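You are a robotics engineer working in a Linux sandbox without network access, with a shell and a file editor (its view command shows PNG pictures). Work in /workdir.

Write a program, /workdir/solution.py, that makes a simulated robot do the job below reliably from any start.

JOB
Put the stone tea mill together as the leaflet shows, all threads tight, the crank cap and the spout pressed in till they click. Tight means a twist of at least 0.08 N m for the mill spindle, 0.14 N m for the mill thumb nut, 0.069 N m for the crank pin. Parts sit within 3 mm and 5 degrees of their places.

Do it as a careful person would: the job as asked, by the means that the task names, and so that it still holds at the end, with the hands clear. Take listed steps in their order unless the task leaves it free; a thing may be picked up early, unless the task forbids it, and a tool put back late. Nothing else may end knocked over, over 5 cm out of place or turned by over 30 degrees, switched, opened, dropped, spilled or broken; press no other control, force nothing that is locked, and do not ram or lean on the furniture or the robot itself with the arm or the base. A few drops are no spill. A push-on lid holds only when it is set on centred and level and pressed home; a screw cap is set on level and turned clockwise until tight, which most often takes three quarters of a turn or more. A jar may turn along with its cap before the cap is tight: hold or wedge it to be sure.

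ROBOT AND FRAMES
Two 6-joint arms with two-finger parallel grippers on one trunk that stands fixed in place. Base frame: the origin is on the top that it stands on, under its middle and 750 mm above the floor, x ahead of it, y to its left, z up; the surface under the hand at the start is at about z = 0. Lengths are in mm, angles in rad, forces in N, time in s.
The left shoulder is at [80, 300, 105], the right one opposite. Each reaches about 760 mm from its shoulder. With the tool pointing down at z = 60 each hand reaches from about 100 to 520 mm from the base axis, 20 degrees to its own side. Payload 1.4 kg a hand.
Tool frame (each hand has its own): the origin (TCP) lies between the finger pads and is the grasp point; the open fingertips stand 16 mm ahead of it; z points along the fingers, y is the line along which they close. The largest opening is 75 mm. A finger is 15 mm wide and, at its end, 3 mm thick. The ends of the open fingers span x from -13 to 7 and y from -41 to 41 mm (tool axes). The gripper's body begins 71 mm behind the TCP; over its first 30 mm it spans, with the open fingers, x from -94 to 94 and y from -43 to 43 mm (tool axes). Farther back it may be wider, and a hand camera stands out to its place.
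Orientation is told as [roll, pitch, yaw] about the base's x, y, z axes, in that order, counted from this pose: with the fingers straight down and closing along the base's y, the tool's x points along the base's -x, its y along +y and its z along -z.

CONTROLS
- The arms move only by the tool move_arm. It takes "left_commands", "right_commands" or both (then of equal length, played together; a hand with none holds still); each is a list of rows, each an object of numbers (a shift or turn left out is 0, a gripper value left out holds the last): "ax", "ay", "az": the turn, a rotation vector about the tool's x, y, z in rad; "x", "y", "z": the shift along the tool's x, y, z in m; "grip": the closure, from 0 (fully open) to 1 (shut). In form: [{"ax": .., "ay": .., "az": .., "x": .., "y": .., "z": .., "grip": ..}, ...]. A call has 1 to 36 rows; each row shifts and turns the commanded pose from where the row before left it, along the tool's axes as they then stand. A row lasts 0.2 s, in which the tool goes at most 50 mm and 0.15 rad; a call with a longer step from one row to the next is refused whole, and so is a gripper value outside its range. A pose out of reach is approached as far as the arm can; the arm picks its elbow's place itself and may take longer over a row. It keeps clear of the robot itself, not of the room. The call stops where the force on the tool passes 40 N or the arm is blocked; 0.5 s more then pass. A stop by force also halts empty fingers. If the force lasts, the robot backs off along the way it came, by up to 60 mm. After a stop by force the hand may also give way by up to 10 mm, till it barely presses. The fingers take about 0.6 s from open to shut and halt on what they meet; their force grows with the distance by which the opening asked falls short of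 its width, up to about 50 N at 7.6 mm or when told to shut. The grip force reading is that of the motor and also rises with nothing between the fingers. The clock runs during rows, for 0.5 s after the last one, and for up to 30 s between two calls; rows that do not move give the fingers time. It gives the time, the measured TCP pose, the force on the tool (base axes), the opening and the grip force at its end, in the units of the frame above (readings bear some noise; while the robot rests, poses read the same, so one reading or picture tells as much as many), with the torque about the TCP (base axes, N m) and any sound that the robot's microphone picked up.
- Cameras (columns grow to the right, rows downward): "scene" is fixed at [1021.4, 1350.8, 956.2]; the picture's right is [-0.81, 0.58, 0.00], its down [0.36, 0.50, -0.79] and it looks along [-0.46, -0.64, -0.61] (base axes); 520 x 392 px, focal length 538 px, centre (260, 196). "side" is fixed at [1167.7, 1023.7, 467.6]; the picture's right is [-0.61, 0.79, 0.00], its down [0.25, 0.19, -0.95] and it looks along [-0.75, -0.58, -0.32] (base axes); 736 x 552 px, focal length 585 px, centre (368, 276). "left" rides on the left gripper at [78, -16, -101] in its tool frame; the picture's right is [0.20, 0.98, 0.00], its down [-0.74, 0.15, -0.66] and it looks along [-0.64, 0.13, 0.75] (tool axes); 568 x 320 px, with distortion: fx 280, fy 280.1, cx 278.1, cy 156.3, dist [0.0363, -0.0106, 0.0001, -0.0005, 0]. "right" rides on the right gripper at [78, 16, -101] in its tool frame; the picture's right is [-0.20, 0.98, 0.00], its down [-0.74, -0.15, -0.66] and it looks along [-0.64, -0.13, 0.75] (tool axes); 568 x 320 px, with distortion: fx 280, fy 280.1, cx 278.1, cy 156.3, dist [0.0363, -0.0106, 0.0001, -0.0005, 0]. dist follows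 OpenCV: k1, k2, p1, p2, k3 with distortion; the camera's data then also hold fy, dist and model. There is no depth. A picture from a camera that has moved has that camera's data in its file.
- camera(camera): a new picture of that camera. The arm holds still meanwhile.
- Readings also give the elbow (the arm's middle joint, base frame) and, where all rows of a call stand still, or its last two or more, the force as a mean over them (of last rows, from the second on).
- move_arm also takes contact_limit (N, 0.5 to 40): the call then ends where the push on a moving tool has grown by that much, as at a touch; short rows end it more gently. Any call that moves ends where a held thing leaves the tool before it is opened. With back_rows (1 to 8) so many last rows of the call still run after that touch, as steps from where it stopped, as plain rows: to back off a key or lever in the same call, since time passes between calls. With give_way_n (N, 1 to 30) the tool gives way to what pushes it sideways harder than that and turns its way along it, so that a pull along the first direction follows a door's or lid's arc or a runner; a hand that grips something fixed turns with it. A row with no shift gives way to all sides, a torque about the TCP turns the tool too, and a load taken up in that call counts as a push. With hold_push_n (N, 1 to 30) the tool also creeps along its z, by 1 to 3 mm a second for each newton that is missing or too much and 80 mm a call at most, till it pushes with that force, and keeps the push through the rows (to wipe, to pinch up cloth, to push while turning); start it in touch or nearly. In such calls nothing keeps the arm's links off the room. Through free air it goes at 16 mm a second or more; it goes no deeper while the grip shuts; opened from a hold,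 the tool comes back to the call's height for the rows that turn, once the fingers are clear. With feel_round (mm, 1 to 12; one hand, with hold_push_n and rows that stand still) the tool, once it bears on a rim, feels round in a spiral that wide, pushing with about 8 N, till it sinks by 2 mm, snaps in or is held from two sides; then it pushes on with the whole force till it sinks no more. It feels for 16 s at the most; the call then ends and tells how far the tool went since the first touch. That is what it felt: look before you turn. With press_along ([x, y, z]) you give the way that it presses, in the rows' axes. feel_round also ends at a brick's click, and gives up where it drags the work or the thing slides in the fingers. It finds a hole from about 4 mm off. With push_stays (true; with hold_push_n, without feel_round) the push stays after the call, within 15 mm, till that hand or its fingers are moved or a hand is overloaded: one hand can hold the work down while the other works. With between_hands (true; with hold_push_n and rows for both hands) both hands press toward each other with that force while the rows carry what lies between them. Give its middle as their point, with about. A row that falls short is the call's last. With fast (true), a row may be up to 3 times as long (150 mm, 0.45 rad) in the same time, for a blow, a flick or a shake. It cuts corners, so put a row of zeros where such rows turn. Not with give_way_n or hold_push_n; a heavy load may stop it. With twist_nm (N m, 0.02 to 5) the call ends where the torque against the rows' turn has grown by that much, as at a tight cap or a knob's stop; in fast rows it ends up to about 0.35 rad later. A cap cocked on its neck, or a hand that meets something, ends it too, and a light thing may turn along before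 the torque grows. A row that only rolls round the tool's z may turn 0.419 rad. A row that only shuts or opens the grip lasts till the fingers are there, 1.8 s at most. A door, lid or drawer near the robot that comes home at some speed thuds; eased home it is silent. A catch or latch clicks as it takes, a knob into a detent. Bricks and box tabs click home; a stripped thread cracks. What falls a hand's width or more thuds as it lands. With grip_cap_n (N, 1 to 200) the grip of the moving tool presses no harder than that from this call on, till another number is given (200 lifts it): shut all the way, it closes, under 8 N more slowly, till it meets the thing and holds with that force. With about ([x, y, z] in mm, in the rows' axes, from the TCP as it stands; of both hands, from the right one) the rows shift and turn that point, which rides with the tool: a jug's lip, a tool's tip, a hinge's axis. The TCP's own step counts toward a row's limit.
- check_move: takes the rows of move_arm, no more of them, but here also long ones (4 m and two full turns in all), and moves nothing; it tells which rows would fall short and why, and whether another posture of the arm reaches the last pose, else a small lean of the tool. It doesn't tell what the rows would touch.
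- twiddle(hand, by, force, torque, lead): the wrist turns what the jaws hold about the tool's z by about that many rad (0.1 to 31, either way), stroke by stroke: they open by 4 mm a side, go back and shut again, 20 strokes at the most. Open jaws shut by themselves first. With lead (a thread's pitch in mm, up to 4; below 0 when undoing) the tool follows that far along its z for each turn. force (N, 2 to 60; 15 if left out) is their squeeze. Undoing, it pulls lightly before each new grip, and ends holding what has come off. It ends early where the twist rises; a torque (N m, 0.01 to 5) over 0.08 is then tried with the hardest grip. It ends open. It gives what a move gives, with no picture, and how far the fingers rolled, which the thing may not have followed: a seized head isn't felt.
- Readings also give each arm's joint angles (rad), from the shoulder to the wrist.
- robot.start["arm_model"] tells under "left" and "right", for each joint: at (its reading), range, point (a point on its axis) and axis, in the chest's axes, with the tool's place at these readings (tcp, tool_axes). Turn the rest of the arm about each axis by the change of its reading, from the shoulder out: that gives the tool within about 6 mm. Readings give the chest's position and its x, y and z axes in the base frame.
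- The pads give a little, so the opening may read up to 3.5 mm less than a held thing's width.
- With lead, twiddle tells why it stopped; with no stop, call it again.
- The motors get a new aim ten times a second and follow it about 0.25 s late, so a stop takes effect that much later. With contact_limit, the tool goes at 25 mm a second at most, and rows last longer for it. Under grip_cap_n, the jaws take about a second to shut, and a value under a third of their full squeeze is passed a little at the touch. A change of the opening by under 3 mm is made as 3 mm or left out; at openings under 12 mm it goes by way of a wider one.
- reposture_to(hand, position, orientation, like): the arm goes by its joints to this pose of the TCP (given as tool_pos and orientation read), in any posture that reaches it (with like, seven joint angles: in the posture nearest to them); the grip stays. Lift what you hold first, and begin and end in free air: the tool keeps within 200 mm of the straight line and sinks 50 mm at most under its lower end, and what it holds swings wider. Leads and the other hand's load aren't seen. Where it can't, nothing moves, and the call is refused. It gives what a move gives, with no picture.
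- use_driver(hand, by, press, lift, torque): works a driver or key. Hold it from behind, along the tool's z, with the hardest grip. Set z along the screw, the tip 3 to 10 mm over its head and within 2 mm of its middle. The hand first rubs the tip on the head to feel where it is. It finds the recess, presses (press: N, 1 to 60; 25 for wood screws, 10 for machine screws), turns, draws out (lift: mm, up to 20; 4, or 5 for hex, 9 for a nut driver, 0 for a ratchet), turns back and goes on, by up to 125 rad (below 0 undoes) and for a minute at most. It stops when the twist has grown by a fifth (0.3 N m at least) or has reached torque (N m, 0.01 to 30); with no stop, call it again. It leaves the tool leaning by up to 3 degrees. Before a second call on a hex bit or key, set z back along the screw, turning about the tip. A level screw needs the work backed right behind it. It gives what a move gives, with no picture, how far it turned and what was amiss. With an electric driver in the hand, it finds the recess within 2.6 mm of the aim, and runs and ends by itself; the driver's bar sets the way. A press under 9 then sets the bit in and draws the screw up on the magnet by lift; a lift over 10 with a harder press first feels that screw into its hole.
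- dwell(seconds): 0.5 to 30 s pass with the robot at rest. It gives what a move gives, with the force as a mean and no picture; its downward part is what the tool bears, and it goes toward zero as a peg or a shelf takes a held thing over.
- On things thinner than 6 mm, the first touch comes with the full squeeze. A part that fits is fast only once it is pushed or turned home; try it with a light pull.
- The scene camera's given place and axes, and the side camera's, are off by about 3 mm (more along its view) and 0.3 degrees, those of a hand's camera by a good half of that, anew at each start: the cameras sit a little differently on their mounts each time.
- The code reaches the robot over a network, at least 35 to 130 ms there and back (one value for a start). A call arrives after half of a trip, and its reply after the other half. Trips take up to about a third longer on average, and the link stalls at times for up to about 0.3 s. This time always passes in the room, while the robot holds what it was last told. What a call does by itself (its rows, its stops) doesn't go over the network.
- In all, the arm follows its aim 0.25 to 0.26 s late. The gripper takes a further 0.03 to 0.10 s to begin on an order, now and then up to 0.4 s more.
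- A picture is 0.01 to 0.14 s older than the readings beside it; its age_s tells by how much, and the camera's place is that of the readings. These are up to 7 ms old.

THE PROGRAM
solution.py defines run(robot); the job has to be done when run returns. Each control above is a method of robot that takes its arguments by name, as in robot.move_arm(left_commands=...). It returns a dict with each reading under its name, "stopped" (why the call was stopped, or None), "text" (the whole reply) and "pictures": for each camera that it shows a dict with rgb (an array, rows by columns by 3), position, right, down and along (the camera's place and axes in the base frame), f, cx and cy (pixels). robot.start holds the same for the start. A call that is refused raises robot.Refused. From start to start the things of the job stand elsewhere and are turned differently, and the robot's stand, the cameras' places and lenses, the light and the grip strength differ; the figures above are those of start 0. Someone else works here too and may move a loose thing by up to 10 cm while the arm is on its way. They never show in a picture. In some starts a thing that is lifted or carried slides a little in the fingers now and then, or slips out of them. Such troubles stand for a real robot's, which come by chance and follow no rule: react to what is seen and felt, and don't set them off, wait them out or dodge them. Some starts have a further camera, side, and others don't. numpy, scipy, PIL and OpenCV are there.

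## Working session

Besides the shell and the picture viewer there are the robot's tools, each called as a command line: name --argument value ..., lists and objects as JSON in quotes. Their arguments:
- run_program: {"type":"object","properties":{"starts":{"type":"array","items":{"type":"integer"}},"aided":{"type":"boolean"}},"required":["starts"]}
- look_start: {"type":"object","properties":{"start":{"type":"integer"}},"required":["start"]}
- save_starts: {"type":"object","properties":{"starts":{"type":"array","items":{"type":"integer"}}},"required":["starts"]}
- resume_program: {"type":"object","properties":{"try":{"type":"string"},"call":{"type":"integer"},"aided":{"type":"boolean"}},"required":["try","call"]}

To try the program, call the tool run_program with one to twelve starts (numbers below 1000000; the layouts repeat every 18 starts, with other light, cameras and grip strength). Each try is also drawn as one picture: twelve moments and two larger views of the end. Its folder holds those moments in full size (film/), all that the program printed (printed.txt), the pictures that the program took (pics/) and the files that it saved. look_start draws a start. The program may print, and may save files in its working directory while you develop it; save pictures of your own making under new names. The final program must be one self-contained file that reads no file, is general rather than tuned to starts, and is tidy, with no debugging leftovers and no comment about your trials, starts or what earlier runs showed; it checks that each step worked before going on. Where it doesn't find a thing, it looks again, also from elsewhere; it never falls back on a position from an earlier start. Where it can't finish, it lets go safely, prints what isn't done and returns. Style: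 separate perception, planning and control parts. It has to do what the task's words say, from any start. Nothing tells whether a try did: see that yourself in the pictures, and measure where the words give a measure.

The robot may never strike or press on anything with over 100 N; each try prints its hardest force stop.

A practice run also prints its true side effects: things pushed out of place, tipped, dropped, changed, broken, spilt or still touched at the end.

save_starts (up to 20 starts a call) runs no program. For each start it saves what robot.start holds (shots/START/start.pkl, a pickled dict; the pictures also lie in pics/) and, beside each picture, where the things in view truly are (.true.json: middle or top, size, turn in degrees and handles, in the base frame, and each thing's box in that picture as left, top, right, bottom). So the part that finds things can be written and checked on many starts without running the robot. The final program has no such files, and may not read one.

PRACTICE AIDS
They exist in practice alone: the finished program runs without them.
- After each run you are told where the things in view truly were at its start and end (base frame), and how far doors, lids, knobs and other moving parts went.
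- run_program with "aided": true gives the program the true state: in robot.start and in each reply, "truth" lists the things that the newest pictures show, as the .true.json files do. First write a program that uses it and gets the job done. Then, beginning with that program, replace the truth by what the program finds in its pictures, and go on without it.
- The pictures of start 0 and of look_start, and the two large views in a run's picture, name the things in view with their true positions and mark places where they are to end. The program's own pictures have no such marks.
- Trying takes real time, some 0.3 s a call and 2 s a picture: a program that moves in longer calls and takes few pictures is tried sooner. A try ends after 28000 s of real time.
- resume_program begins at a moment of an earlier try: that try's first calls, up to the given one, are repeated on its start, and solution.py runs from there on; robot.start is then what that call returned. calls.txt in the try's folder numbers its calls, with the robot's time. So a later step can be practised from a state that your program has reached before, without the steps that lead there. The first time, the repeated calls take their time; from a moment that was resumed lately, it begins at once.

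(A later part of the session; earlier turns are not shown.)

```bash
cd /workdir && cat src/50_control.py src/35_finding.py; cat dev/harness.py; cat tmp/m1.py
```

```text
# ======================================================================================================
# Control
# ======================================================================================================

class Arm:
    """One arm. Goals are true poses; the commands and readings behind them stay in here."""

    STIFFNESS = np.array([80, 80, 80, 10, 10, 10]) * 1000.0
    MOST_STRAIN = 20.0

    def __init__(self, robot, side, scene):
        self.robot, self.side = robot, side
        self.lift, self.lift_point, self.clicked = 0.0, PAD, False
        self.reply, self.aim, self.failures = robot.start, None, []
        self.kinematics = Kinematics(robot.start, side)
        self.command = self._reading()
        self.tool = Tool(scene.estimate, self.kinematics, self.command)
        self.mount, self.pictures = inverse(self.command) @ picture_pose(robot.start["pictures"][side]), 1
        self.camera = Frame(scene.estimate)
        self.camera.put(self.tool, self.mount, spread(1.5, 1.8, 0.004, 0.004))
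        self.lens = View(robot.start["pictures"][side], self.camera, hand_shape(FULL_GAP))
        self.fingers = Thing(scene.estimate, "fingers", finger_shape(FULL_GAP))
        self.fingers.put(self.tool, np.eye(4), spread(0.2, 0.3, 0, 0))

    def sense(self, name):
        return np.array(self.reply[f"{self.side}_{name}"], float)

    def _reading(self):
        return pose(Rotation.from_euler("xyz", self.sense("orientation")).as_matrix() @ DOWN, self.sense("tool_pos"))

    @property
    def pose(self):
        return self.tool.pose

    @property
    def gap(self):
        return float(self.sense("finger_gap"))

    @property
    def holds(self):
        """Whether something keeps the closing fingers apart."""
        return self.gap > 2.5

    def spans(self, width):
        """Whether the fingers stand as they would on a thing of this width."""
        return abs(self.gap + 1 - width) < 4

    def view(self):
        picture = self.robot.camera(camera=self.side)["pictures"][self.side]
        self.pictures += 1
        self.mount = blend(self.mount, inverse(self._reading()) @ picture_pose(picture), 1 / self.pictures)
        self.tool.read(picture_pose(picture) @ inverse(self.mount))
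        return View(picture, self.camera, hand_shape(self.gap))

    def _rows(self, commands):
        rows = []
        for before, after in zip([self.command] + commands, commands):
            step = inverse(before) @ after
            values = np.r_[step[:3, 3] / 1000, turn_vector(step[:3, :3])]
            rows.append(dict(zip(("x", "y", "z", "ax", "ay", "az"), values.tolist())))
        return rows

    def attempt(self, commands, gaps=None, **options):
        """Send commanded poses, with finger openings by row number. Return why it stopped early, or None."""
        for first in range(0, len(commands), 36):
            batch = commands[first:first + 36]
            rows = self._rows(batch)
            for number, gap in (gaps or {}).items():
                if first <= number < first + 36:
                    rows[number - first]["grip"] = float(np.clip(1 - gap / FULL_GAP, 0, 1))
            try:
                self.reply = self.robot.move_arm(**{f"{self.side}_commands": rows}, **options)
            except self.robot.Refused as refusal:
                return f"refused a move ({refusal})"
            self.tool.read(self._reading())
            self.command = batch[-1]
            self.clicked |= bool(re.search(r"heard:.*(click|snap)", self.reply["text"]))
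            if self.reply["stopped"]:
                self.command, self.lift = self.tool.reading, 0.0
                return self.reply["stopped"]
            if "out of reach" in self.reply["text"]:
                self.command = self.slack
                if separation(self.command, batch[-1])[0] > 12:
                    return "is at the end of its reach"
        return None

    def play(self, commands, gaps=None, **options):
        why = self.attempt(commands, gaps, **options)
        if why:
            raise (Trouble if "left the tool" in why else Blocked)(f"the {self.side} arm {why}")

    def allows(self, commands):
        """Whether the robot would follow these commands all the way."""
        some = [commands[k] for k in np.unique(np.linspace(0, len(commands) - 1, 30).round().astype(int))]
        try:
            return "fall short" not in self.robot.check_move(**{f"{self.side}_commands": self._rows(some)})["text"]
        except self.robot.Refused:
            return True

    def open(self, gap):
        self.play([self.command], {0: gap})

    def close(self, force):
        self.play([self.command], {0: 0.0}, grip_cap_n=force)

    def _yield(self, angles, lift):
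        """By how much the commands have to lead the joints for the hand to bear an upward force."""
        tool, points, axes = self.kinematics.forward(angles)
        return (np.cross(carry(tool, self.lift_point) - points, lift * UP) * axes).sum(1) / self.STIFFNESS

    def _posture(self, angles):
        """The command for joint angles, as far as their ranges allow."""
        return self.kinematics.forward(np.clip(angles, self.kinematics.low + 0.01, self.kinematics.high - 0.01))[0]

    @property
    def slack(self):
        """The command under which the hand stays where it is and bears nothing but its load."""
        return self._posture(self.tool.angles + self._yield(self.tool.angles, self.lift))

    @property
    def strain(self):
        """How far the hand is kept from where the command would bring it."""
        return separation(self.command, self.slack)[0]

    def relax(self):
        self.play(straight(self.command, self.slack, 15))

    def resync(self):
        """In free air a large lag means that a stop has left the robot with another command than noted here."""
        distance, angle = separation(self.command, self.slack)
        if distance > 11 or angle > 0.05:
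            self.command = self.slack

    def bearing(self, lift, point=None):
        """Commands by which the hand, where it is, takes up a weight (below 0: presses down) at a tool point."""
        angles = self.kinematics.solve(self.command)[0] - self._yield(self.tool.angles, self.lift)
        self.lift, self.lift_point = lift, self.lift_point if point is None else point
        return straight(self.command, self._posture(angles + self._yield(self.tool.angles, lift)), 8)

    def joint_path(self, stops):
        """Commands that pass the true poses, with the joints turning evenly in between."""
        angles = self.kinematics.solve(np.array([self.command] + [self.tool.reading_for(stop) for stop in stops]))[0]
        angles[1:] += [self._yield(row, self.lift) for row in angles[1:]]
        commands = []
        for a, b in zip(angles, angles[1:]):
            count = int(np.ceil(np.abs(b - a).max() / 0.14))
            while count:
                shares = np.r_[0, np.arange(count + 1) + 0.5, count + 1] / (count + 1)
                poses = [self.kinematics.forward(a + share * (b - a))[0] for share in shares]
                excess = max(max(length / 42, swing / 0.13) for length, swing in map(separation, poses, poses[1:]))
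                if excess <= 1:
                    commands += poses[1:] if np.abs(b - a).max() > 0.005 else []
                    break
                count = int(np.ceil(count * excess))
        return commands or [self.command]

    def command_for(self, goal):
        """The command that brings the hand to a true pose, if the arm lags behind it as it does now."""
        commanded, wanted = self.kinematics.solve(np.array([self.command, self.tool.reading_for(goal)]))[0]
        return self._posture(commanded + wanted - self.tool.angles)

    def go(self, goal, step=20.0, **options):
        """Move straight to a pose."""
        self.play(straight(self.command, self.command_for(goal), step), **options)

    def slide(self, offset, step=10.0, **options):
        self.play(straight(self.command, shift(*offset) @ self.command, step), **options)

    def settle(self, goal, point, across, along, tries=3):
        """Nudge the hand until a point of the tool is where it would be at the goal."""
        for _ in range(tries):
            miss = carry(goal, point) - carry(self.pose, point)
            if np.hypot(*miss[:2]) < across and abs(miss[2]) < along:
                break
            if self.strain > self.MOST_STRAIN:
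                raise Trouble(f"something is in the {self.side} hand's way")
            self.slide(miss * (1, 1, abs(miss[2]) > along))
def tint(colours):
    """Redness, greenness and brightness, on a scale on which the exposure is a mere shift."""
    red, green, blue = np.moveaxis(np.log(np.asarray(colours, np.float32) + 10), -1, 0)
    return np.stack([red - blue, green - (red + blue) / 2, (red + green + blue) / 3], -1)


def likeness(colours, wanted):
    wanted = tint(wanted)
    misses = (tint(colours) - wanted) / (0.25 * np.abs(wanted) * (1, 0.6, 0) + (0.1, 0.03, 0.35))
    return 1 / (1 + (misses ** 2).sum(-1) / 6) ** 2


class Finder:
    """Finds things anywhere in a picture: patches of their colour are tried with their edges."""

    LARGE = (("leaflet",), ("mill base",), ("peg board",), ("paper cup", "other paper cup"))
    LEVELS = (0, 10, 17.4, 68.2, 100, 131.1)
    YAWS = np.arange(-180, 180, 15) * DEG
    CELLS = np.moveaxis(np.mgrid[80:500:5.0, -800:800:5.0, :1][..., 0], 0, -1)
    LIKELY, CERTAIN = 0.5, 0.68

    def __init__(self, scene, fixtures):
        self.scene, self.fixtures, self.scores = scene, np.array(fixtures), {}
        self.stands = list(fixtures)
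        self.dark, self.sightings = np.zeros((2, *self.CELLS.shape[:2]), np.float32)

    def scan(self, view):
        """Fit the things that are sure to a picture, and search it for all others, the large ones first."""
        scene = self.scene
        scene.observe(view, [thing for thing in scene.in_view(view)
                             if thing.trust == Thing.SURE and not thing.rides_on(Tool)], 0.5)
        small = [name for name in PATCHES if name not in sum(self.LARGE, ())]
        for names in (*self.LARGE, small):
            things = [scene[name] for name in names]
            for thing in things:
                if thing.trust == Thing.LOST:
                    self._try_haunts(view, thing)
            self._search(view, [thing for thing in things if thing.trust < Thing.SURE])
        if scene["crank"].trust < Thing.SURE and not scene["crank"].lost:
            self._find_crank(view)
        self._note_gaps(view)
        self.stands += [point[:2] for thing in scene.found if thing.trust == Thing.SURE and not thing.parent
                        for point in carry(thing.pose, thing.outline[thing.outline[:, 2] < 5])]

    def on_table(self, places):
        """Which places lie among those on which something has been seen to stand."""
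        return Delaunay(self.stands).find_simplex(places[:, :2]) >= 0

    def flaws(self, places):
        """How likely the table is, round each place, to have a gap that a small part could fall into."""
        flaws = cv2.blur((self.dark + 0.05) / (self.sightings + 0.5), (17, 17))
        rows, columns = np.round((places - self.CELLS[0, 0])[:, :2] / 5).astype(int).T
        return flaws[rows.clip(0, len(flaws) - 1), columns.clip(0, flaws.shape[1] - 1)]

    def _note_gaps(self, view):
        camera = view.camera.pose
        shown = view.covers(camera, self.CELLS)
        shown[shown] = self.scene.open_to(camera[:3, 3], self.CELLS[shown], tolerance=3)
        brightness = (40 * tint(view.read(view.pixels(camera, self.CELLS)))[..., 2]).astype(np.uint8)
        self.dark += shown & (brightness + 16.0 < cv2.medianBlur(brightness, 15))
        self.sightings += shown

    def _try_haunts(self, view, thing):
        before = self.scene.state
        for host, local in thing.haunts:
            if not host.lost:
                thing.put(host, local, spread(1, 2, 0.02, 0.03 * (thing.name in TURNED)))
                thing.trust = Thing.SURE
                if self.shown(view, thing) > 0.5 and self._sharp(view, thing):
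                    share = self.scene.observe(view, [thing], 0).get(thing, 0)
                    if share * self._colour_fit(view, thing) ** 0.2 > self.LIKELY:
                        return
                self.scene.state = before

    def _find_crank(self, view):
        """Try the runner at every turn."""
        scene, runner, crank = self.scene, self.scene["runner stone"], self.scene["crank"]
        before, fits = scene.state, []
        for swing in np.arange(-180, 180, 10) * DEG:
            runner.loosen(spread(0, 0, 0, 0.05), twist=np.r_[0, 0, 0, 0, 0, swing])
            if self.shown(view, crank) > 0.4:
                shares = scene.observe(view, scene.family(crank), 0)
                fits.append((np.mean(list(shares.values()) or [0]), scene.state))
            scene.state = before
        share, state = max(fits, key=lambda fit: fit[0], default=(0, before))
        if share >= self.CERTAIN and self._sharp(view, runner):
            scene.state, crank.trust = state, Thing.SURE

    def _search(self, view, things):
        """Let the things compete for the places at which the picture shows one of them. A thing that was
        sighted before keeps its pose, unless the picture shows it better or shows that it isn't there."""
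        former = {thing: thing.pose for thing in things if thing.trust}
        sharp = [thing for thing in former if self._sharp(view, thing)]
        expected = [thing for thing in sharp if self.shown(view, thing) > 0.9]
        for thing in things:
            thing.trust = Thing.LOST
        claims = [(0, thing, None) for thing in former if thing not in expected]
        for thing in things:
            for score, frame in self._matches(view, thing, former.get(thing)):
                stays = thing in former and separation(former[thing], frame)[0] < 50
                better = (thing not in former or thing in expected or score > self.scores.get(thing, 0)
                          or stays and thing in sharp and score >= self.CERTAIN)
                if better or stays:
                    claims.append((score + 0.01 * (thing in former) * (1 if stays else -1), thing,
                                   frame if better else None))
        for score, thing, frame in sorted(claims, key=lambda claim: -claim[0]):
            if thing.trust == Thing.LOST and self._vacant(thing, thing.pose if frame is None else frame):
                thing.trust = Thing.SIGHTED
                if frame is not None:
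                    self.scores[thing] = score
                    if self._adopt(view, thing, frame) >= self.CERTAIN and self._sharp(view, thing):
                        thing.trust = Thing.SURE

    def _adopt(self, view, thing, frame):
        """Take a thing to be at this pose and fit it there. Return how well the picture bears that out."""
        thing.trust = Thing.LOST
        support = self.scene.ground(frame[None, :3, 3])[1][0] if frame[2, 3] > 1 else None
        thing.put(None, frame, spread(20, 0.3, 0.002, 0.1 * (thing.name in TURNED)))
        thing.trust, family = Thing.SIGHTED, self.scene.family(thing)
        shares = self.scene.observe(view, [thing], 0, near=True)
        if len(family) > 1:
            shares.update(self.scene.observe(view, family, 0, near=True))
        if support:
            thing.hand_to(support, np.zeros(6))
        if thing not in shares or self.shown(view, thing) < 0.6:
            return 0.0
        riders = np.mean([shares.get(rider, 0.3) for rider in family[1:] or family])
        return (shares[thing] + riders) / 2 * self._colour_fit(view, thing) ** min(0.3, 12 / thing.size)

    def shown(self, view, thing):
        """The share of a thing that lies open in the picture."""
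        camera, points = view.camera.pose, carry(thing.pose, (3 * thing.corners + thing.middle) / 4)
        return np.mean(view.covers(camera, points)
                       & self.scene.open_to(camera[:3, 3], points, self.scene.family(thing)))

    @staticmethod
    def _sharp(view, thing):
        scale = view.focal[0] / np.linalg.norm(carry(thing.pose, thing.middle) - view.camera.pose[:3, 3])
        return scale > 0.48 or scale * thing.size > 35

    @staticmethod
    def _colour_fit(view, thing):
        colour, middle, radius = PATCHES[thing.name]
        points = carry(thing.pose, np.mgrid[-3:4, -3:4, -1:2].reshape(3, -1).T * radius / 4 + middle)
        camera = view.camera.pose
        fits = likeness(view.read(view.pixels(camera, points[None]))[0], colour)[view.covers(camera, points)]
        return np.percentile(fits, 65) if len(fits) else 0.0

    def _vacant(self, thing, frame):
        points = carry(frame, 0.6 * thing.corners + 0.4 * thing.middle)
        return (np.linalg.norm(frame[:2, 3] - self.fixtures, axis=1).min() > 70
                and all(other.distance(points).min() > -3 for other in self.scene.found))

    def _patches(self, view, thing):
        """Where in the room the picture shows a patch of a thing's colour, the clearest first."""
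        colour, (_, _, height), radius = PATCHES[thing.name]
        step, camera = max(radius / (8 if thing.name in CORES else 4), 3), view.camera.pose
        grid = np.mgrid[-60 - radius:700 + radius:step, -1050:1050:step, height:height + 1]
        grid = np.moveaxis(grid[..., 0], 0, -1)
        colours, covered = view.read(view.pixels(camera, grid)), view.covers(camera, grid)
        responses = []
        for wanted, size in [(colour, radius)] + ([CORES[thing.name]] if thing.name in CORES else []):
            like = (likeness(colours, wanted) * covered).astype(np.float32)
            inner, outer = (cv2.GaussianBlur(like, (0, 0), width * size / step) for width in (0.55, 1.4))
            responses.append(np.maximum(inner - 0.8 * outer, 0))
        response = np.prod(responses, 0) ** (1 / len(responses))
        peaks = (response == cv2.dilate(response, np.ones((5, 5)))) & (response > 0.06)
        eye, levels = camera[:3, 3], np.array(self.LEVELS if thing.handled else [0])
        rays = grid[peaks][np.argsort(-response[peaks])[:40], None] - eye
        places = (eye + rays * (1 - levels / (eye[2] - height))[:, None]).reshape(-1, 3)
        borne = np.abs(self.scene.ground(places)[0] + height - places[:, 2]) < 2
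        return places[borne & self.scene.open_to(eye, places, tolerance=radius)]

    def _slide(self, view, thing, frame, size, reach):
        """Slide a thing's edges over the picture, shrunk till the thing's radius is some size pixels, by up to
        reach times that radius. Return the best score and the pose that goes with it."""
        camera, middle = view.camera.pose, carry(frame, thing.middle)
        radius = thing.size * view.focal[0] / np.linalg.norm(middle - camera[:3, 3])
        level = max(0, round(np.log2(radius / size)))
        shape = thing.shape + (SHAPES["crank"] if thing.name == "runner stone" else [])
        edges = Edges(view, camera, shape, frame, [(shape, frame)], spacing=2.5 * 2 ** level)
        if len(edges) < 12:
            return 0.0, frame
        reach = int(reach * radius / 2 ** level) + 2
        scores = cv2.GaussianBlur(edges.scores(view, reach, 70, level), (0, 0), 0.6)
        offset = (np.array(np.unravel_index(scores.argmax(), scores.shape))[::-1] - reach) * 2 ** level
        ray = camera[:3, :3] @ view.rays(view.pixels(camera, middle) + offset)[0]
        return scores.max(), shift(*camera[:3, 3] + ray * (middle[2] - camera[2, 3]) / ray[2] - middle) @ frame

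    def _matches(self, view, thing, former):
        """Poses at which the picture shows the thing, with their scores."""
        turned, patch = thing.name in TURNED, np.array(PATCHES[thing.name][1])
        frames = [upright(*place, yaw) @ shift(*-patch) for place in self._patches(view, thing)[:5 if turned else 10]
                  for yaw in (self.YAWS if turned else [0])] + [former] * (former is not None)
        rough = sorted((self._slide(view, thing, frame, 16, 0.6) for frame in frames), key=lambda match: -match[0])
        before, matches = self.scene.state, []
        for frame in itertools.islice((frame for score, frame in rough if score and self._vacant(thing, frame)), 4):
            outline, frame = max((self._slide(view, thing, frame @ upright(yaw=yaw * DEG), 40, 0.1)
                                  for yaw in ((-7, -3.5, 0, 3.5, 7) if turned else [0])), key=lambda match: match[0])
            fit = self._adopt(view, thing, frame)
            if fit >= self.LIKELY:
                matches.append((fit + 0.4 * (outline - 0.7), frame))
            self.scene.state = before
        return matches
"""dev harness: logging, overlays, state saving around lib.Job"""
from dv import *
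import lib,traceback,copy
class Spy:
    def __init__(s,r,n=0): s.r=r; s.start=r.start; s.Refused=r.Refused; s.truth={}; s.n=n; s.t=r.start['t']; s.note(r.start)
    def note(s,rep):
        s.t=rep.get('t',s.t)
        for t in rep.get('truth') or []: s.truth[t['name']]=t
    def __getattr__(s,n):
        f=getattr(s.r,n)
        def call(**kw):
            s.n+=1; rep=f(**kw); s.note(rep)
            if n=='check_move' and 'fall short' in rep['text']: log('   CHECK',rep['text'][:300].replace('\n',' | '))
            return rep
        return call
LOG=None; G={}
def log(*a,show=False):
    global LOG
    if LOG is None: LOG=open('log.txt','a')
    print(*a,file=LOG,flush=True)
    if show: print(*a)
def caller(depth=2):
    names=[f.name for f in traceback.extract_stack()[:-depth] if f.filename.endswith('lib.py') and f.name not in('play','attempt','fit','run','work')]
    return '.'.join(names[-2:])
def f1(v,n=1): return '('+','.join('%.*f'%(n,x) for x in v)+')'
_attempt=Arm.attempt
def attempt(a,commands,gaps=None,**o):
    why=_attempt(a,commands,gaps,**o); r=a.reply; job=G['job']; lag=a.tool.reading[:3,3]-commands[-1][:3,3]
    extra=[l for l in r['text'].split('\n') if not re.match(r'(t|left_[\w ]+|right_[\w ]+|chest \w+):|(left|right) joints allow',l) and l.strip() and not l.startswith('stops so far') and not l.startswith('stopped in')]
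    rel=''
    st=G.get('step')
    if st and job.scene[st.name].known and job.scene[st.host].known:
        th=job.scene[st.name]; D=inverse(job.planner.seat(st))@th.pose
        if th.parent is a.tool and np.abs(D[:2,3]).max()<20: rel=' rel'+f1(D[:3,3])+f1(D[:2,2]/DEG)
    log('%4d %6.1f %s %-20s n%-2d p%s lag%s F%s Tz%.2f g%.1f/%.0f%s %s %s'%(a.robot.n,r['t'],a.side[0],caller(),len(commands),f1(a.pose[:3,3],0),f1(lag),f1(a.sense('ft_force'),0),a.sense('ft_torque')[2],a.gap,a.sense('gripper_force'),rel,why or '',' | '.join(extra)[:260]))
    return why
Arm.attempt=attempt
_observe=Scene.observe
def observe(sc,view,things,least=.4,near=False):
    if G.get('quiet'): return _observe(sc,view,things,least,near)
    P={t:t.pose for t in things}; C=view.camera.pose
    sh=_observe(sc,view,things,least,near); n=G['job'].robot.n
    if things and things[0].name=='fingers':
        if sh and min(sh.values())<.55: log('        fingers',short(sh))
        return sh
    moved=' '.join('%s%s'%(t.name.split()[-1],f1((t.pose-P[t])[:3,3])) for t in things if np.abs((t.pose-P[t])[:3,3]).max()>1.5)
    if sh: log('%4d        look %-16s cam%s %s %s'%(n,caller(),f1((view.camera.pose-C)[:3,3]),short(sh),moved))
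    return sh
Scene.observe=observe
_choose=Scene.choose
def choose(sc,view,things,guesses,least):
    P=things[0].pose; G['quiet']=True; count=[0]
    def counted(g):
        def f(): count[0]+=1; g()
        return f
    try: top=_choose(sc,view,things,[(h,counted(g)) for h,g in guesses],least)
    finally: G['quiet']=False
    D=things[0].pose
    log('%4d        need %s=%.2f guesses %d moved %s %.1fdeg'%(G['job'].robot.n,things[0].name.split()[-1],top,count[0],f1((D-P)[:3,3]),separation(P,D)[1]/DEG)); return top
Scene.choose=choose
_view=Arm.view
def view(a):
    v=_view(a); keep(v); return v
Arm.view=view
def keep(v):
    job=G['job']; G['view']=v
    if G.get('dump',True): os.makedirs('d',exist_ok=True); pickle.dump((job.scene,v.camera,v.hand,v.rgb,v.focal,v.centre,v.lens),open(f'd/{job.robot.n:04d}.pkl','wb'))
def draw(v,label):
    job=G['job']; os.makedirs('v',exist_ok=True)
    cv2.imwrite(f'v/{job.robot.n:04d}.jpg',overlay(job.scene,v,job.scene.in_view(v) or [job.mill][:job.mill.known],label=f'{job.robot.n} {label}'))
_look=Skills.look
def look(job,arm,*needed):
    try: return _look(job,arm,*needed)
    finally: draw(G['view'],caller(1))
Skills.look=look
_scan=Finder.scan
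def scan(F,v):
    if not v.hand: keep(v)
    t0=time.process_time(); G['quiet']=True
    try: _scan(F,v)
    finally: G['quiet']=False
    log('%4d        scan %s cpu%.1f'%(G['job'].robot.n,' '.join('%s%s%s'%(t.name.split()[-1],'-?!'[0 if t.lost else t.trust],'' if t.lost or t.parent else '%.2f(%.0f,%.0f)'%(F.scores.get(t,0),*t.pose[:2,3])) for t in F.scene.things.values() if not(t.parent and t.trust==2)),time.process_time()-t0))
    draw(v,'scan')
Finder.scan=scan
_doubt=Skills.doubt
def doubt(job,t): log('        DOUBT',t.name); _doubt(job,t)
Skills.doubt=doubt
_recover=Assembly.recover
def recover(job,st,e):
    log('TROUBLE',st.name,'|',str(e)[:110],'| call',job.robot.n,'in',caller_of(e),show=True); save(job,f't{job.robot.n}')
    try: _recover(job,st,e)
    except Trouble as e2: log('   in recover:',e2,show=True); raise
Assembly.recover=recover
def caller_of(e): return '.'.join(f.name for f in traceback.extract_tb(e.__traceback__) if f.filename.endswith('lib.py') and f.name not in('fit','work','play'))
_fit=Assembly.fit
def fit(job,st):
    again=False; G['step']=st; log('=====',STEPS.index(st),st.name); r=_fit(job,st)
    if not r and not again: report(job,st); save(job,f's{STEPS.index(st)}')
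    return r
Assembly.fit=fit
for _n in('transfer','swing','strokes'):
    def wrapped(P,*st,f=getattr(Planner,_n),n=_n):
        t0=time.process_time(); r=f(P,*st)
        log('        plan',n,{'transfer':lambda:'%s cost %.1f stop %s'%(r.arm.side,r.cost,r.stop is not None and f1(r.stop[:2,3],0)),'swing':lambda:'%.0f deg'%(r/DEG),'strokes':lambda:r[0].side+f1(np.array(r[1:])/DEG,0)}[n](),'cpu%.1f'%(time.process_time()-t0)); return r
    setattr(Planner,_n,wrapped)
def start_number(): return int(re.search(r'start(\d+)',os.getcwd()).group(1))
def save(job,name):
    r=job.robot; job.robot=None; reps=[a.reply for a in job.arms]
    for a in job.arms: a.robot=None; a.reply={k:v for k,v in a.reply.items() if k!='pictures'}
    pickle.dump((r.n,job),open(f'{name}.state','wb'))
    job.robot=r
    for a,rep in zip(job.arms,reps): a.robot=r; a.reply=rep
    log('SAVED',name,'call',r.n,'t',r.t)
def load(robot,path):
    n,job=pickle.load(open(path,'rb')); job.robot=Spy(robot,n)
    for a in job.arms: a.robot=job.robot
    G['job']=job; return job
def fresh(robot):
    job=G['job']=Assembly(Spy(robot)); return job
def report(job,st):
    th=job.scene[st.name]; D=inverse(job.mill.pose)@th.pose
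    log('DONE %s call %d t %.0f in mill %s yaw %.0f'%(st.name,job.robot.n,job.robot.t,f1(D[:3,3]),yaw_of(D)/DEG))
def begin(job):
    for arm in job.arms: arm.play(straight(arm.command,rest_pose(arm)))
    job.survey(list(job.scene.things.values())); log('SURVEY t',job.robot.t,show=True)
def ghosts(job):
    init=Room.__init__
    def more(room,scene,*a,**k):
        init(room,scene,*a,**k); M=job.mill.pose
        for n,p in(('runner stone',(0,0,100)),('crank',(0,0,100)),('copper hopper',(0,0,131)),('hopper lid',(0,0,174)),('crank grip',(-80.6,0,136)),('crank cap',(-80.6,0,180))):
            t=scene[n]; T=M@shift(*p); room.solids.append((t.shape,inverse(T),carry(T,t.middle),t.size))
    Room.__init__=more
_travel=Skills.travel
def travel(job,arm,goal,gap=None,then=None):
    try: return _travel(job,arm,goal,gap,then)
    except Trouble as e:
        if 'clear way' in str(e):
            room=job.planner.room(arm); g=max(gap or 0,arm.gap); job.noway=goal
            log('  NO WAY',arm.side,f1(arm.pose[:3,3],0),'->',f1(goal[:3,3],0),room.judge(np.array([arm.pose,goal]),g,True),'routes',len(list(room.route(goal,g))))
        raise
Skills.travel=travel
import sys; sys.path.insert(0,'/workdir/dev')
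from harness import *
from mock import Mock
k=int(sys.argv[1]); d=f'/workdir/tmp/mock_start{k}'; os.system(f'rm -rf {d}'); os.makedirs(d); os.chdir(d); G['dump']=False
m=Mock(k); job=fresh(m); t0=time.time()
job.run(); print(m.verdict(),time.time()-t0)
```

```bash
cd /workdir && cat src/30_perception.py
```

```text
# ======================================================================================================
# Perception
# ======================================================================================================

class Filter:
    """One Gaussian over all that is uncertain: the arms' errors, the cameras' mounts, the things' poses."""

    def __init__(self):
        self.mean, self.cov = np.zeros(0), np.zeros((0, 0))

    def add(self, sigmas):
        block = slice(len(self.mean), len(self.mean) + len(sigmas))
        self.mean, self.cov = np.pad(self.mean, (0, len(sigmas))), np.pad(self.cov, (0, len(sigmas)))
        self.renew(block, sigmas)
        return block

    def renew(self, block, sigmas, rows=None):
        """Start a block anew, as the given combination of the present errors plus noise."""
        rows = np.zeros((len(sigmas), len(self.mean))) if rows is None else rows
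        shared = rows @ self.cov
        self.mean[block] = 0
        self.cov[block, :], self.cov[:, block] = shared, shared.T
        self.cov[block, block] = shared @ rows.T + np.diag(np.square(sigmas))

    def loosen(self, block, sigmas, keep=1.0):
        """Let a block fade by the factor keep and take on noise."""
        keep = np.broadcast_to(keep, len(sigmas))
        self.mean[block] *= keep
        self.cov[block, :] *= keep[:, None]
        self.cov[:, block] *= keep
        self.cov[block, block] += np.diag(np.square(sigmas))


def spread(across, along, tilt, yaw):
    """The sigmas of a pose's six errors."""
    return np.array([across, across, along, tilt, tilt, yaw], float)


class Frame:
    """Something with an uncertain pose, which rides on its parent (None: the table)."""

    def __init__(self, estimate):
        self.estimate, self.block = estimate, estimate.add(np.zeros(6))
        self.parent, self.nominal = None, None

    @property
    def local(self):
        return self.nominal @ nudge(self.estimate.mean[self.block])

    @property
    def pose(self):
        return self.local if self.parent is None else self.parent.pose @ self.local

    def slopes(self):
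        """How the pose moves with each entry of the filter, as twists about the base's origin."""
        rows = np.zeros((6, len(self.estimate.mean))) if self.parent is None else self.parent.slopes()
        rows[:, self.block] += adjoint(self.pose)
        return rows

    def put(self, parent, local, sigmas):
        self.parent, self.nominal = parent, rigid(local)
        self.estimate.renew(self.block, sigmas)

    def hand_to(self, parent, sigmas):
        """Ride on another parent from now on, keeping what is known."""
        here, rows = self.pose, self.slopes() - (0 if parent is None else parent.slopes())
        self.parent, self.nominal = parent, rigid(here if parent is None else inverse(parent.pose) @ here)
        self.estimate.renew(self.block, sigmas, adjoint(inverse(here)) @ rows)

    def loosen(self, sigmas, about=None, twist=None):
        """Allow for a chance move, and make a guessed one, along the own axes or those of a frame given in
        the parent's."""
        about = np.eye(4) if about is None else inverse(self.local) @ about
        root = adjoint(about) * sigmas
        self.estimate.cov[self.block, self.block] += root @ root.T
        if twist is not None:
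            self.nominal = rigid(self.local @ about @ nudge(twist) @ inverse(about))
            self.estimate.mean[self.block] = 0

    def rides_on(self, other):
        """Whether it rides on another frame, or on any of a class of them."""
        return (other in (self.parent, type(self.parent))
                or isinstance(self.parent, Frame) and self.parent.rides_on(other))


class Thing(Frame):
    """A rigid thing. One that is lost keeps its last pose, as an obstacle, until it is found again. Its haunts
    are the places on other things that are made for it, as pairs of a thing and a pose on it."""

    LOST, SIGHTED, SURE = range(3)

    def __init__(self, estimate, name, shape):
        super().__init__(estimate)
        self.name, self.shape, self.trust = name, shape, Thing.LOST
        self.handled, self.haunts = False, []
        self.corners = np.vstack([solid.corners for solid in shape])
        self.middle, self.size = ball_round(self.corners)
        self.outline = self.corners[ConvexHull(self.corners).vertices]

    @property
    def known(self):
        return self.nominal is not None and (not isinstance(self.parent, Thing) or self.parent.known)

    @property
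    def lost(self):
        return self.trust == Thing.LOST or isinstance(self.parent, Thing) and self.parent.lost

    def distance(self, points):
        """How far each point lies outside the thing."""
        local = carry(inverse(self.pose), points)
        return np.min([solid.distance(local) for solid in self.shape], 0)


class Tool:
    """Where a hand truly is: its reading, put right by the joints' offsets, sag and play, and the stand."""

    PLAY = np.array([0.002, 0.0015, 0.0015, 0.0015, 0.002, 0.003])
    parent = None

    def __init__(self, estimate, kinematics, reading):
        self.estimate, self.kinematics = estimate, kinematics
        self.stand = estimate.add(spread(5, 5, 0.008, 0.008))
        self.joints = estimate.add([0.03] * 6 + [0.02] * 3 + [0.006] * 3)
        self.play = estimate.add(self.PLAY)
        self.reading, self.angles = reading, kinematics.solve(reading)[0]
        self.load = 0.0

    def read(self, reading):
        angles = self.kinematics.solve(reading)[0]
        keep = 0.95 * np.exp(-np.abs(angles - self.angles) / 0.04)
        self.estimate.loosen(self.play, self.PLAY * np.sqrt(1 - keep ** 2), keep)
        self.reading, self.angles = reading, angles

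    def _layout(self, angles):
        """The joints' twists, and how each joint's error follows from the filter's entries."""
        tool, points, axes = self.kinematics.forward(angles)
        levers = np.cross(tool[:3, 3] - points, -UP)
        sag = np.diag((levers * axes).sum(1) / 400)[:, 1:4]
        return tool, np.c_[np.cross(points, axes), axes].T, np.c_[np.eye(6), sag, sag * self.load]

    def _error(self, angles):
        tool, _, mix = self._layout(angles)
        mean = self.estimate.mean
        bent = self.kinematics.forward(angles + mix @ mean[self.joints] + mean[self.play])[0]
        base = shift(*self.kinematics.base)
        return base @ nudge(mean[self.stand]) @ inverse(base) @ bent @ inverse(tool)

    @property
    def pose(self):
        return self._error(self.angles) @ self.reading

    def slopes(self):
        _, twists, mix = self._layout(self.angles)
        rows = np.zeros((6, len(self.estimate.mean)))
        rows[:, self.stand] = adjoint(shift(*self.kinematics.base))
        rows[:, self.joints], rows[:, self.play] = twists @ mix, twists
        return rows

    def angles_for(self, true_poses):
        """The true joint angles for many poses, and by how much their readings stay within the ranges."""
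        mean, base = self.estimate.mean, shift(*self.kinematics.base)
        angles, stretch = self.kinematics.solve(base @ nudge(-mean[self.stand]) @ inverse(base) @ true_poses)
        readings = angles - mean[self.joints][:6] - np.r_[0, 0.7 * mean[self.joints][6:9], 0, 0]
        return angles, np.minimum(stretch, self.kinematics.margin(readings))

    def reading_for(self, true_pose, rounds=3):
        """What the readings will be when the hand is truly at this pose."""
        reading = true_pose
        for _ in range(rounds):
            reading = inverse(self._error(self.kinematics.solve(reading)[0])) @ true_pose
        return reading


def picture_pose(picture):
    axes = np.array([picture["right"], picture["down"], picture["along"]], float).T
    return pose(Rotation.from_matrix(axes).as_matrix(), picture["position"])


class View:
    """A picture with its lens, the camera's frame and the hand in front of it, if any."""

    def __init__(self, picture, camera, hand=None):
        self.rgb = picture["rgb"]
        self.image = cv2.GaussianBlur(self.rgb.astype(np.float32), (0, 0), 0.7)
        self.size = np.array(self.rgb.shape[1::-1])
        self.focal = np.array([picture["f"], picture.get("fy", picture["f"])], float)
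        self.centre = np.array([picture["cx"], picture["cy"]]) - 0.5
        self.lens = np.array(picture.get("dist", np.zeros(5)), float)
        self.camera, self.hand = camera, hand
        self._gradients = {}

    @cached_property
    def clear(self):
        """Which pixels the hand leaves free."""
        pixels = np.mgrid[2:self.size[1]:4, 2:self.size[0]:4][::-1]
        hidden = np.zeros(pixels.shape[1:], np.uint8)
        if self.hand:
            mount = self.camera.local
            rays = self.rays(pixels.reshape(2, -1).T) @ mount[:3, :3].T
            hidden[:] = np.isfinite(cast([(self.hand, np.eye(4))], mount[:3, 3], rays)[0]).reshape(hidden.shape)
        return cv2.resize(cv2.dilate(hidden, np.ones((3, 3))), tuple(self.size), interpolation=cv2.INTER_NEAREST) == 0

    def pixels(self, camera, points):
        """Where points of the room show, with the camera at this pose."""
        return self.project((points - camera[:3, 3]) @ camera[:3, :3])

    def covers(self, camera, points, margin=3):
        """Which points of the room lie in the picture and not behind the hand."""
        pixels = self.pixels(camera, points)
        x, y = np.moveaxis(pixels.clip(0, self.size - 1).astype(int), -1, 0)
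        return ((points - camera[:3, 3]) @ camera[:3, 2] > 50) & self.inside(pixels, margin) & self.clear[y, x]

    def sharpness(self, camera, points):
        """How many pixels a level millimetre spans at each point, with the camera at this pose; 0 where unseen."""
        rays = points - camera[:3, 3]
        length = np.linalg.norm(rays, axis=1)
        steepness = np.maximum(-rays[:, 2] / length - 0.3, 0) / 0.7
        return self.focal[0] / length * np.sqrt(steepness) * self.covers(camera, points, 22)

    def gradients(self, level):
        """The colour gradients along x and y of the picture halved so many times."""
        if level not in self._gradients:
            image = self.image
            for _ in range(level):
                image = cv2.pyrDown(image)
            self._gradients[level] = [cv2.Sobel(image, cv2.CV_32F, *order, scale=1 / 8) for order in ((1, 0), (0, 1))]
        return self._gradients[level]

    def project(self, points):
        """The pixels of points given in the camera's frame."""
        x, y = np.moveaxis(points[..., :2] / np.maximum(points[..., 2:], 1.0), -1, 0)
        k1, k2, p1, p2, k3 = self.lens
        r2 = np.minimum(x * x + y * y, 2.5)
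        gain = 1 + r2 * (k1 + r2 * (k2 + r2 * k3))
        bent = x * gain + 2 * p1 * x * y + p2 * (r2 + 2 * x * x), y * gain + p1 * (r2 + 2 * y * y) + 2 * p2 * x * y
        return np.stack(bent, -1) * self.focal + self.centre

    def rays(self, pixels):
        """The directions of pixels in the camera's frame."""
        matrix = np.array([[self.focal[0], 0, self.centre[0]], [0, self.focal[1], self.centre[1]], [0, 0, 1]])
        flat = cv2.undistortPoints(np.array(pixels, float).reshape(-1, 1, 2), matrix, self.lens)[:, 0]
        return np.c_[flat, np.ones(len(flat))]

    def inside(self, pixels, margin=3):
        return ((pixels > margin) & (pixels < self.size - 1 - margin)).all(-1)

    def read(self, pixels):
        """The colours at a 2-D array of pixels."""
        pixels = pixels.astype(np.float32)
        return cv2.remap(self.image, pixels[..., 0], pixels[..., 1], cv2.INTER_LINEAR,
                         borderMode=cv2.BORDER_REPLICATE)


def cast(bodies, eye, rays):
    """For each ray: how far it gets among the (shape, pose) bodies, the colour it meets and the body's number."""
    reach, owner = np.full(len(rays), np.inf), np.full(len(rays), -1)
    colour, squares = np.tile(np.array(TABLE, float), (len(rays), 1)), (rays ** 2).sum(1)
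    for number, (shape, frame) in enumerate(bodies):
        local_eye, local_rays = carry(inverse(frame), eye), rays @ frame[:3, :3]
        for solid in shape:
            apart = solid.middle - local_eye
            near = np.flatnonzero(apart @ apart - (local_rays @ apart) ** 2 / squares < solid.size ** 2)
            if len(near):
                t, met = solid.hit(local_eye, local_rays[near])
                nearer = t < reach[near]
                near = near[nearer]
                reach[near], colour[near], owner[near] = t[nearer], met[nearer], number
    return reach, colour, owner


class Edges:
    """The points at which a shape should show edges in a view, and the step in colour expected at each."""

    def __init__(self, view, camera, shape, frame, bodies, mask=None, spacing=5.0):
        """bodies holds all that stands in the view, the shape too; mask is a body that only hides."""
        eye, to_camera = camera[:3, 3], inverse(camera)
        step = spacing * max(np.linalg.norm(frame[:3, 3] - eye), 100) / view.focal[0]
        step = min(step, max(step / 2, max(solid.size for solid in shape) / 10))
        local_eye = carry(inverse(frame), eye)
        curves = [(*curve, solid.shiny) for solid in shape for curve in solid.curves(local_eye, step)]
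        counts = [len(curve[0]) for curve in curves]
        points = carry(frame, np.vstack([curve[0] for curve in curves]))
        seen = carry(to_camera, points)
        pixels = view.project(seen)
        index = np.flatnonzero((seen[:, 2] > 20) & view.inside(pixels))
        points, pixels = points[index], pixels[index]
        tangents = np.vstack([curve[1] for curve in curves])[index] @ frame[:3, :3].T

        rays = points - eye
        length = np.linalg.norm(rays, axis=1, keepdims=True)
        across = unit(np.cross(rays, tangents))
        aside = across * 1.2 * length / view.focal[0]
        bodies = bodies + ([mask] if mask else [])
        reach, colour, owner = cast(bodies, eye, np.vstack([rays, rays + aside, rays - aside]))
        reach, colour, owner = reach.reshape(3, -1), np.sqrt(colour).reshape(3, -1, 3), owner.reshape(3, -1)
        change = colour[1] - colour[2]
        good = (reach[0] > 1 - 2 / length[:, 0]) & (np.linalg.norm(change, axis=1) > 1)
        if mask:
            good &= (owner != len(bodies) - 1).all(0)

        normals = unit(view.project(carry(to_camera, points + 0.5 * tangents)) - pixels) @ [[0, 1], [-1, 0]]
        scale = ((view.project(carry(to_camera, points + 0.1 * across)) - pixels) * normals).sum(1)[:, None] / 0.1
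        pull = across * np.abs(scale)
        self.points, self.pixels, self.normals = points[good], pixels[good], (normals * np.sign(scale))[good]
        self.slopes = np.c_[pull, np.cross(points, pull)][good]
        self.change = unit(change)[good]
        self.curve = np.repeat(np.arange(len(curves)), counts)[index][good]
        shiny = np.repeat([curve[2] for curve in curves], counts)[index]
        self.doubt = np.maximum(0.5 * shiny, 0.25 * (owner[1] != owner[2]))[good]

    def __len__(self):
        return len(self.pixels)

    def measure(self, view, sigma, offset=(0, 0)):
        """How far along its normal each edge truly lies, and how clearly it shows (0 to 1)."""
        half = np.ceil(min(2.5 * sigma + 1, 10))
        steps = np.arange(-half - 1, half + 1.01, 0.5)
        line = (self.pixels + offset)[:, None] + steps[:, None] * self.normals[:, None]
        along = (self.normals @ [[0, 1], [-1, 0]])[:, None]
        colours = sum(view.read(line + a * along) for a in (-1.2, 0, 1.2)) / 3
        change = colours[:, 2:] - colours[:, :-2]
        agreed, size = np.einsum("nmc,nc->nm", change, self.change), np.linalg.norm(change, axis=2)
        strength = np.maximum(np.where(agreed > 0, (agreed + size) / 2, 0), size * self.doubt[:, None])
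        before, middle, after = strength[:, :-2], strength[:, 1:-1], strength[:, 2:]
        peaks = np.where((middle > before) & (middle >= after) & (middle > 3), middle, 0)
        places = steps[2:-2] + 0.25 * (before - after) / np.minimum(before - 2 * middle + after, -1e-6) * (peaks > 0)
        best = np.arange(len(self)), (np.tanh(peaks / 25) / (1 + (places / (2 * sigma)) ** 2)).argmax(1)
        return places[best], np.tanh(peaks[best] / 15)

    def information(self, misses, weights):
        """The normal equations for the shape's twist; each curve may lie a little off as a whole."""
        weighted = self.slopes * weights[:, None]
        matrix, vector = weighted.T @ self.slopes, weighted.T @ misses
        for curve in np.unique(self.curve):
            own = self.curve == curve
            total, slope = weights[own].sum() + 1 / 0.25 ** 2, weighted[own].sum(0)
            matrix -= np.outer(slope, slope) / total
            vector -= slope * (weights[own] @ misses[own]) / total
        return matrix, vector

    def scores(self, view, radius, most=120, level=0):
        """How well the edges match the (halved) picture at each shift of up to radius of its pixels."""
        gradients = view.gradients(level)
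        total = np.zeros((2 * radius + 1, 2 * radius + 1), np.float32)
        chosen = np.linspace(0, len(self) - 1, min(most, len(self))).astype(int)
        for i in chosen:
            low = np.round(self.pixels[i] / 2 ** level).astype(int) - radius
            (x0, y0), (x1, y1) = np.maximum(low, 0), np.minimum(low + 2 * radius + 1, gradients[0].shape[1::-1])
            gx, gy = (g[y0:y1, x0:x1] @ self.change[i].astype(np.float32) for g in gradients)
            nx, ny = self.normals[i].tolist()
            across = nx * gx + ny * gy
            strength = np.maximum(across, -self.doubt[i] * across) - np.abs(ny * gx - nx * gy)
            total[y0 - low[1]:y1 - low[1], x0 - low[0]:x1 - low[0]] += np.tanh(np.maximum(strength, 0) / 8)
        return total / len(chosen)


class Scene:
    """The things on the table, and their fitting to pictures."""

    FLOOR = spread(0.1, 0.1, 0.002, 0.002)

    def __init__(self):
        self.estimate = Filter()
        self.things = {name: Thing(self.estimate, name, shape) for name, shape in SHAPES.items()}
        self["crank"].put(self["runner stone"], np.eye(4), np.zeros(6))
        for name, place in PEGS.items():
            self[name].haunts.append((self["peg board"], shift(*place)))
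            self[name].put(*self[name].haunts[0], spread(0.4, 0.1, 0.005, 0))
        for name in ("crank", *PEGS):
            self[name].trust = Thing.SURE

    def __getitem__(self, name):
        return self.things[name]

    @property
    def known(self):
        return [thing for thing in self.things.values() if thing.known]

    @property
    def found(self):
        return [thing for thing in self.things.values() if not thing.lost]

    def family(self, thing):
        """A thing and all that rides on it."""
        return [thing] + [other for other in self.things.values() if other.rides_on(thing) and other.trust]

    @property
    def state(self):
        frames = [(thing, thing.parent, thing.nominal, thing.trust) for thing in self.things.values()]
        return self.estimate.mean.copy(), self.estimate.cov.copy(), frames

    @state.setter
    def state(self, state):
        self.estimate.mean, self.estimate.cov = state[0].copy(), state[1].copy()
        for thing, *values in state[2]:
            thing.parent, thing.nominal, thing.trust = values

    def in_view(self, view):
        to_camera, things = inverse(view.camera.pose), []
        slopes = view.size / 2 / view.focal
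        for thing in self.found:
            seen = carry(to_camera @ thing.pose, thing.middle)
            if np.all(np.abs(seen[:2]) - slopes * seen[2] < thing.size * np.hypot(1, slopes)):
                things.append(thing)
        return things

    def open_to(self, eye, points, but=(), tolerance=25):
        """Which points no thing hides from the eye."""
        rays = points - eye
        reach = cast([(thing.shape, thing.pose) for thing in self.found if thing not in but], eye, rays)[0]
        return reach > 1 - tolerance / np.linalg.norm(rays, axis=1)

    def ground(self, places):
        """The height of what lies at each place, and which thing that is (None: the table)."""
        eye, things = 1e5 * UP, [thing for thing in self.found if not thing.rides_on(Tool)]
        reach, _, owner = cast([(thing.shape, thing.pose) for thing in things], eye, places * (1, 1, 0) - eye)
        return eye[2] * (1 - np.minimum(reach, 1)), [(things + [None])[number] for number in owner]

    def edges(self, view, things, spacing=5.0):
        camera = view.camera.pose
        bodies = {thing: (thing.shape, thing.pose) for thing in self.in_view(view) + things}
        mask = view.hand and (view.hand, view.camera.parent.pose)
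        return {thing: Edges(view, camera, *bodies[thing], list(bodies.values()), mask, spacing) for thing in things}

    def observe(self, view, things, least=0.4, near=False):
        """Fit things to a picture. Return the share of matched edges of those that showed enough of them;
        the estimate takes in only the things whose share is at least as asked. near: they lie within a few
        pixels of where they are drawn."""
        estimate, shares = self.estimate, {}
        prior = estimate.mean.copy()
        edges = {thing: e for thing, e in self.edges(view, things).items() if len(e) >= 12}
        starts = {thing: (np.zeros(2), 2.5) if near else self._first_guess(view, thing, e)
                  for thing, e in edges.items()}
        while edges:
            cov, found = self._fit(view, edges, starts, prior)
            shares.update(found)
            worst = min(found, key=found.get)
            if found[worst] >= least:
                estimate.cov = cov
                break
            estimate.mean = prior.copy()
            del edges[worst]
        return shares

    def choose(self, view, things, guesses, least):
        """Fit things as they are, and unless that fits well also after each guess at how they moved. A fit's
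        share is lessened by its guess's handicap and by how unlikely a shift it took. Keep the best fit if its
        share is at least as asked, and return that share; 1 if the picture doesn't show them."""
        before = best = self.state
        top, block = 0.0, things[0].block
        for handicap, guess in [(0, None), *guesses]:
            if top + handicap < 0.9:
                if guess:
                    guess()
                mean, cov, _ = self.state
                share = np.mean(list(self.observe(view, things, 0).values()) or [0 if guess else 1])
                moved = (self.estimate.mean - mean)[block]
                share -= handicap + 0.02 * np.clip(moved @ np.linalg.pinv(cov[block, block], 1e-9) @ moved - 4, 0, 12)
                if share > top:
                    top, best = share, self.state
                self.state = before
        if top >= least:
            self.state = best
        return top

    def _first_guess(self, view, thing, edges):
        """A thing's likely shift in the picture, and how many pixels its edges may be off from there."""
        slopes = edges.slopes @ (thing.slopes() - view.camera.slopes())
        sigma = np.sqrt(np.percentile(((slopes @ self.estimate.cov) * slopes).sum(1), 85))
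        if sigma < 2:
            return np.zeros(2), max(sigma, 0.8)
        radius = int(min(3 * sigma, 70))
        scores = cv2.GaussianBlur(edges.scores(view, radius), (0, 0), 1.0 if sigma < 8 else 1.5)
        grid = np.mgrid[-radius:radius + 1, -radius:radius + 1]
        scores *= 1 - 0.02 * (grid ** 2).sum(0) / sigma ** 2
        best = np.unravel_index(scores.argmax(), scores.shape)
        return np.array(best[::-1], float) - radius, min(1 + sigma / 5, 3.0)

    def _fit(self, view, edges, starts, prior):
        """An iterated Kalman update. It moves the mean and returns the new covariance and the shares."""
        estimate, things = self.estimate, list(edges)
        rounds = 6 if max(sigma for _, sigma in starts.values()) > 1.5 else 4
        for step in range(rounds):
            edges = self.edges(view, things) if step else edges
            size, shares = 6 * len(things), {}
            matrix, floor, vector = np.zeros((size, size)), np.zeros((size, size)), np.zeros(size)
            for number, thing in enumerate(things):
                offset, sigma = starts[thing]
                offset, sigma = offset * (step == 0), sigma * (0.45 / sigma) ** (step / (rounds - 1))
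                if len(edges[thing]) < 6:
                    shares[thing] = 0.0
                    continue
                misses, clarity = edges[thing].measure(view, sigma, offset)
                weights = clarity / (sigma ** 2 + misses ** 2)
                own = slice(6 * number, 6 * number + 6)
                matrix[own, own], vector[own] = edges[thing].information(misses + edges[thing].normals @ offset,
                                                                         weights)
                root = adjoint(thing.pose) * self.FLOOR
                floor[own, own] = root @ root.T
                shares[thing] = float(np.mean((clarity > 0) & (np.abs(misses) < 0.9)))
            camera = view.camera.slopes()
            rows = np.vstack([thing.slopes() - camera for thing in things])
            shared = estimate.cov @ rows.T
            gain = shared @ np.linalg.inv(np.eye(size) + matrix @ (rows @ shared + floor))
            estimate.mean = prior + gain @ (vector + matrix @ rows @ (estimate.mean - prior))
        cov = estimate.cov - gain @ matrix @ shared.T
        return (cov + cov.T) / 2, shares
```

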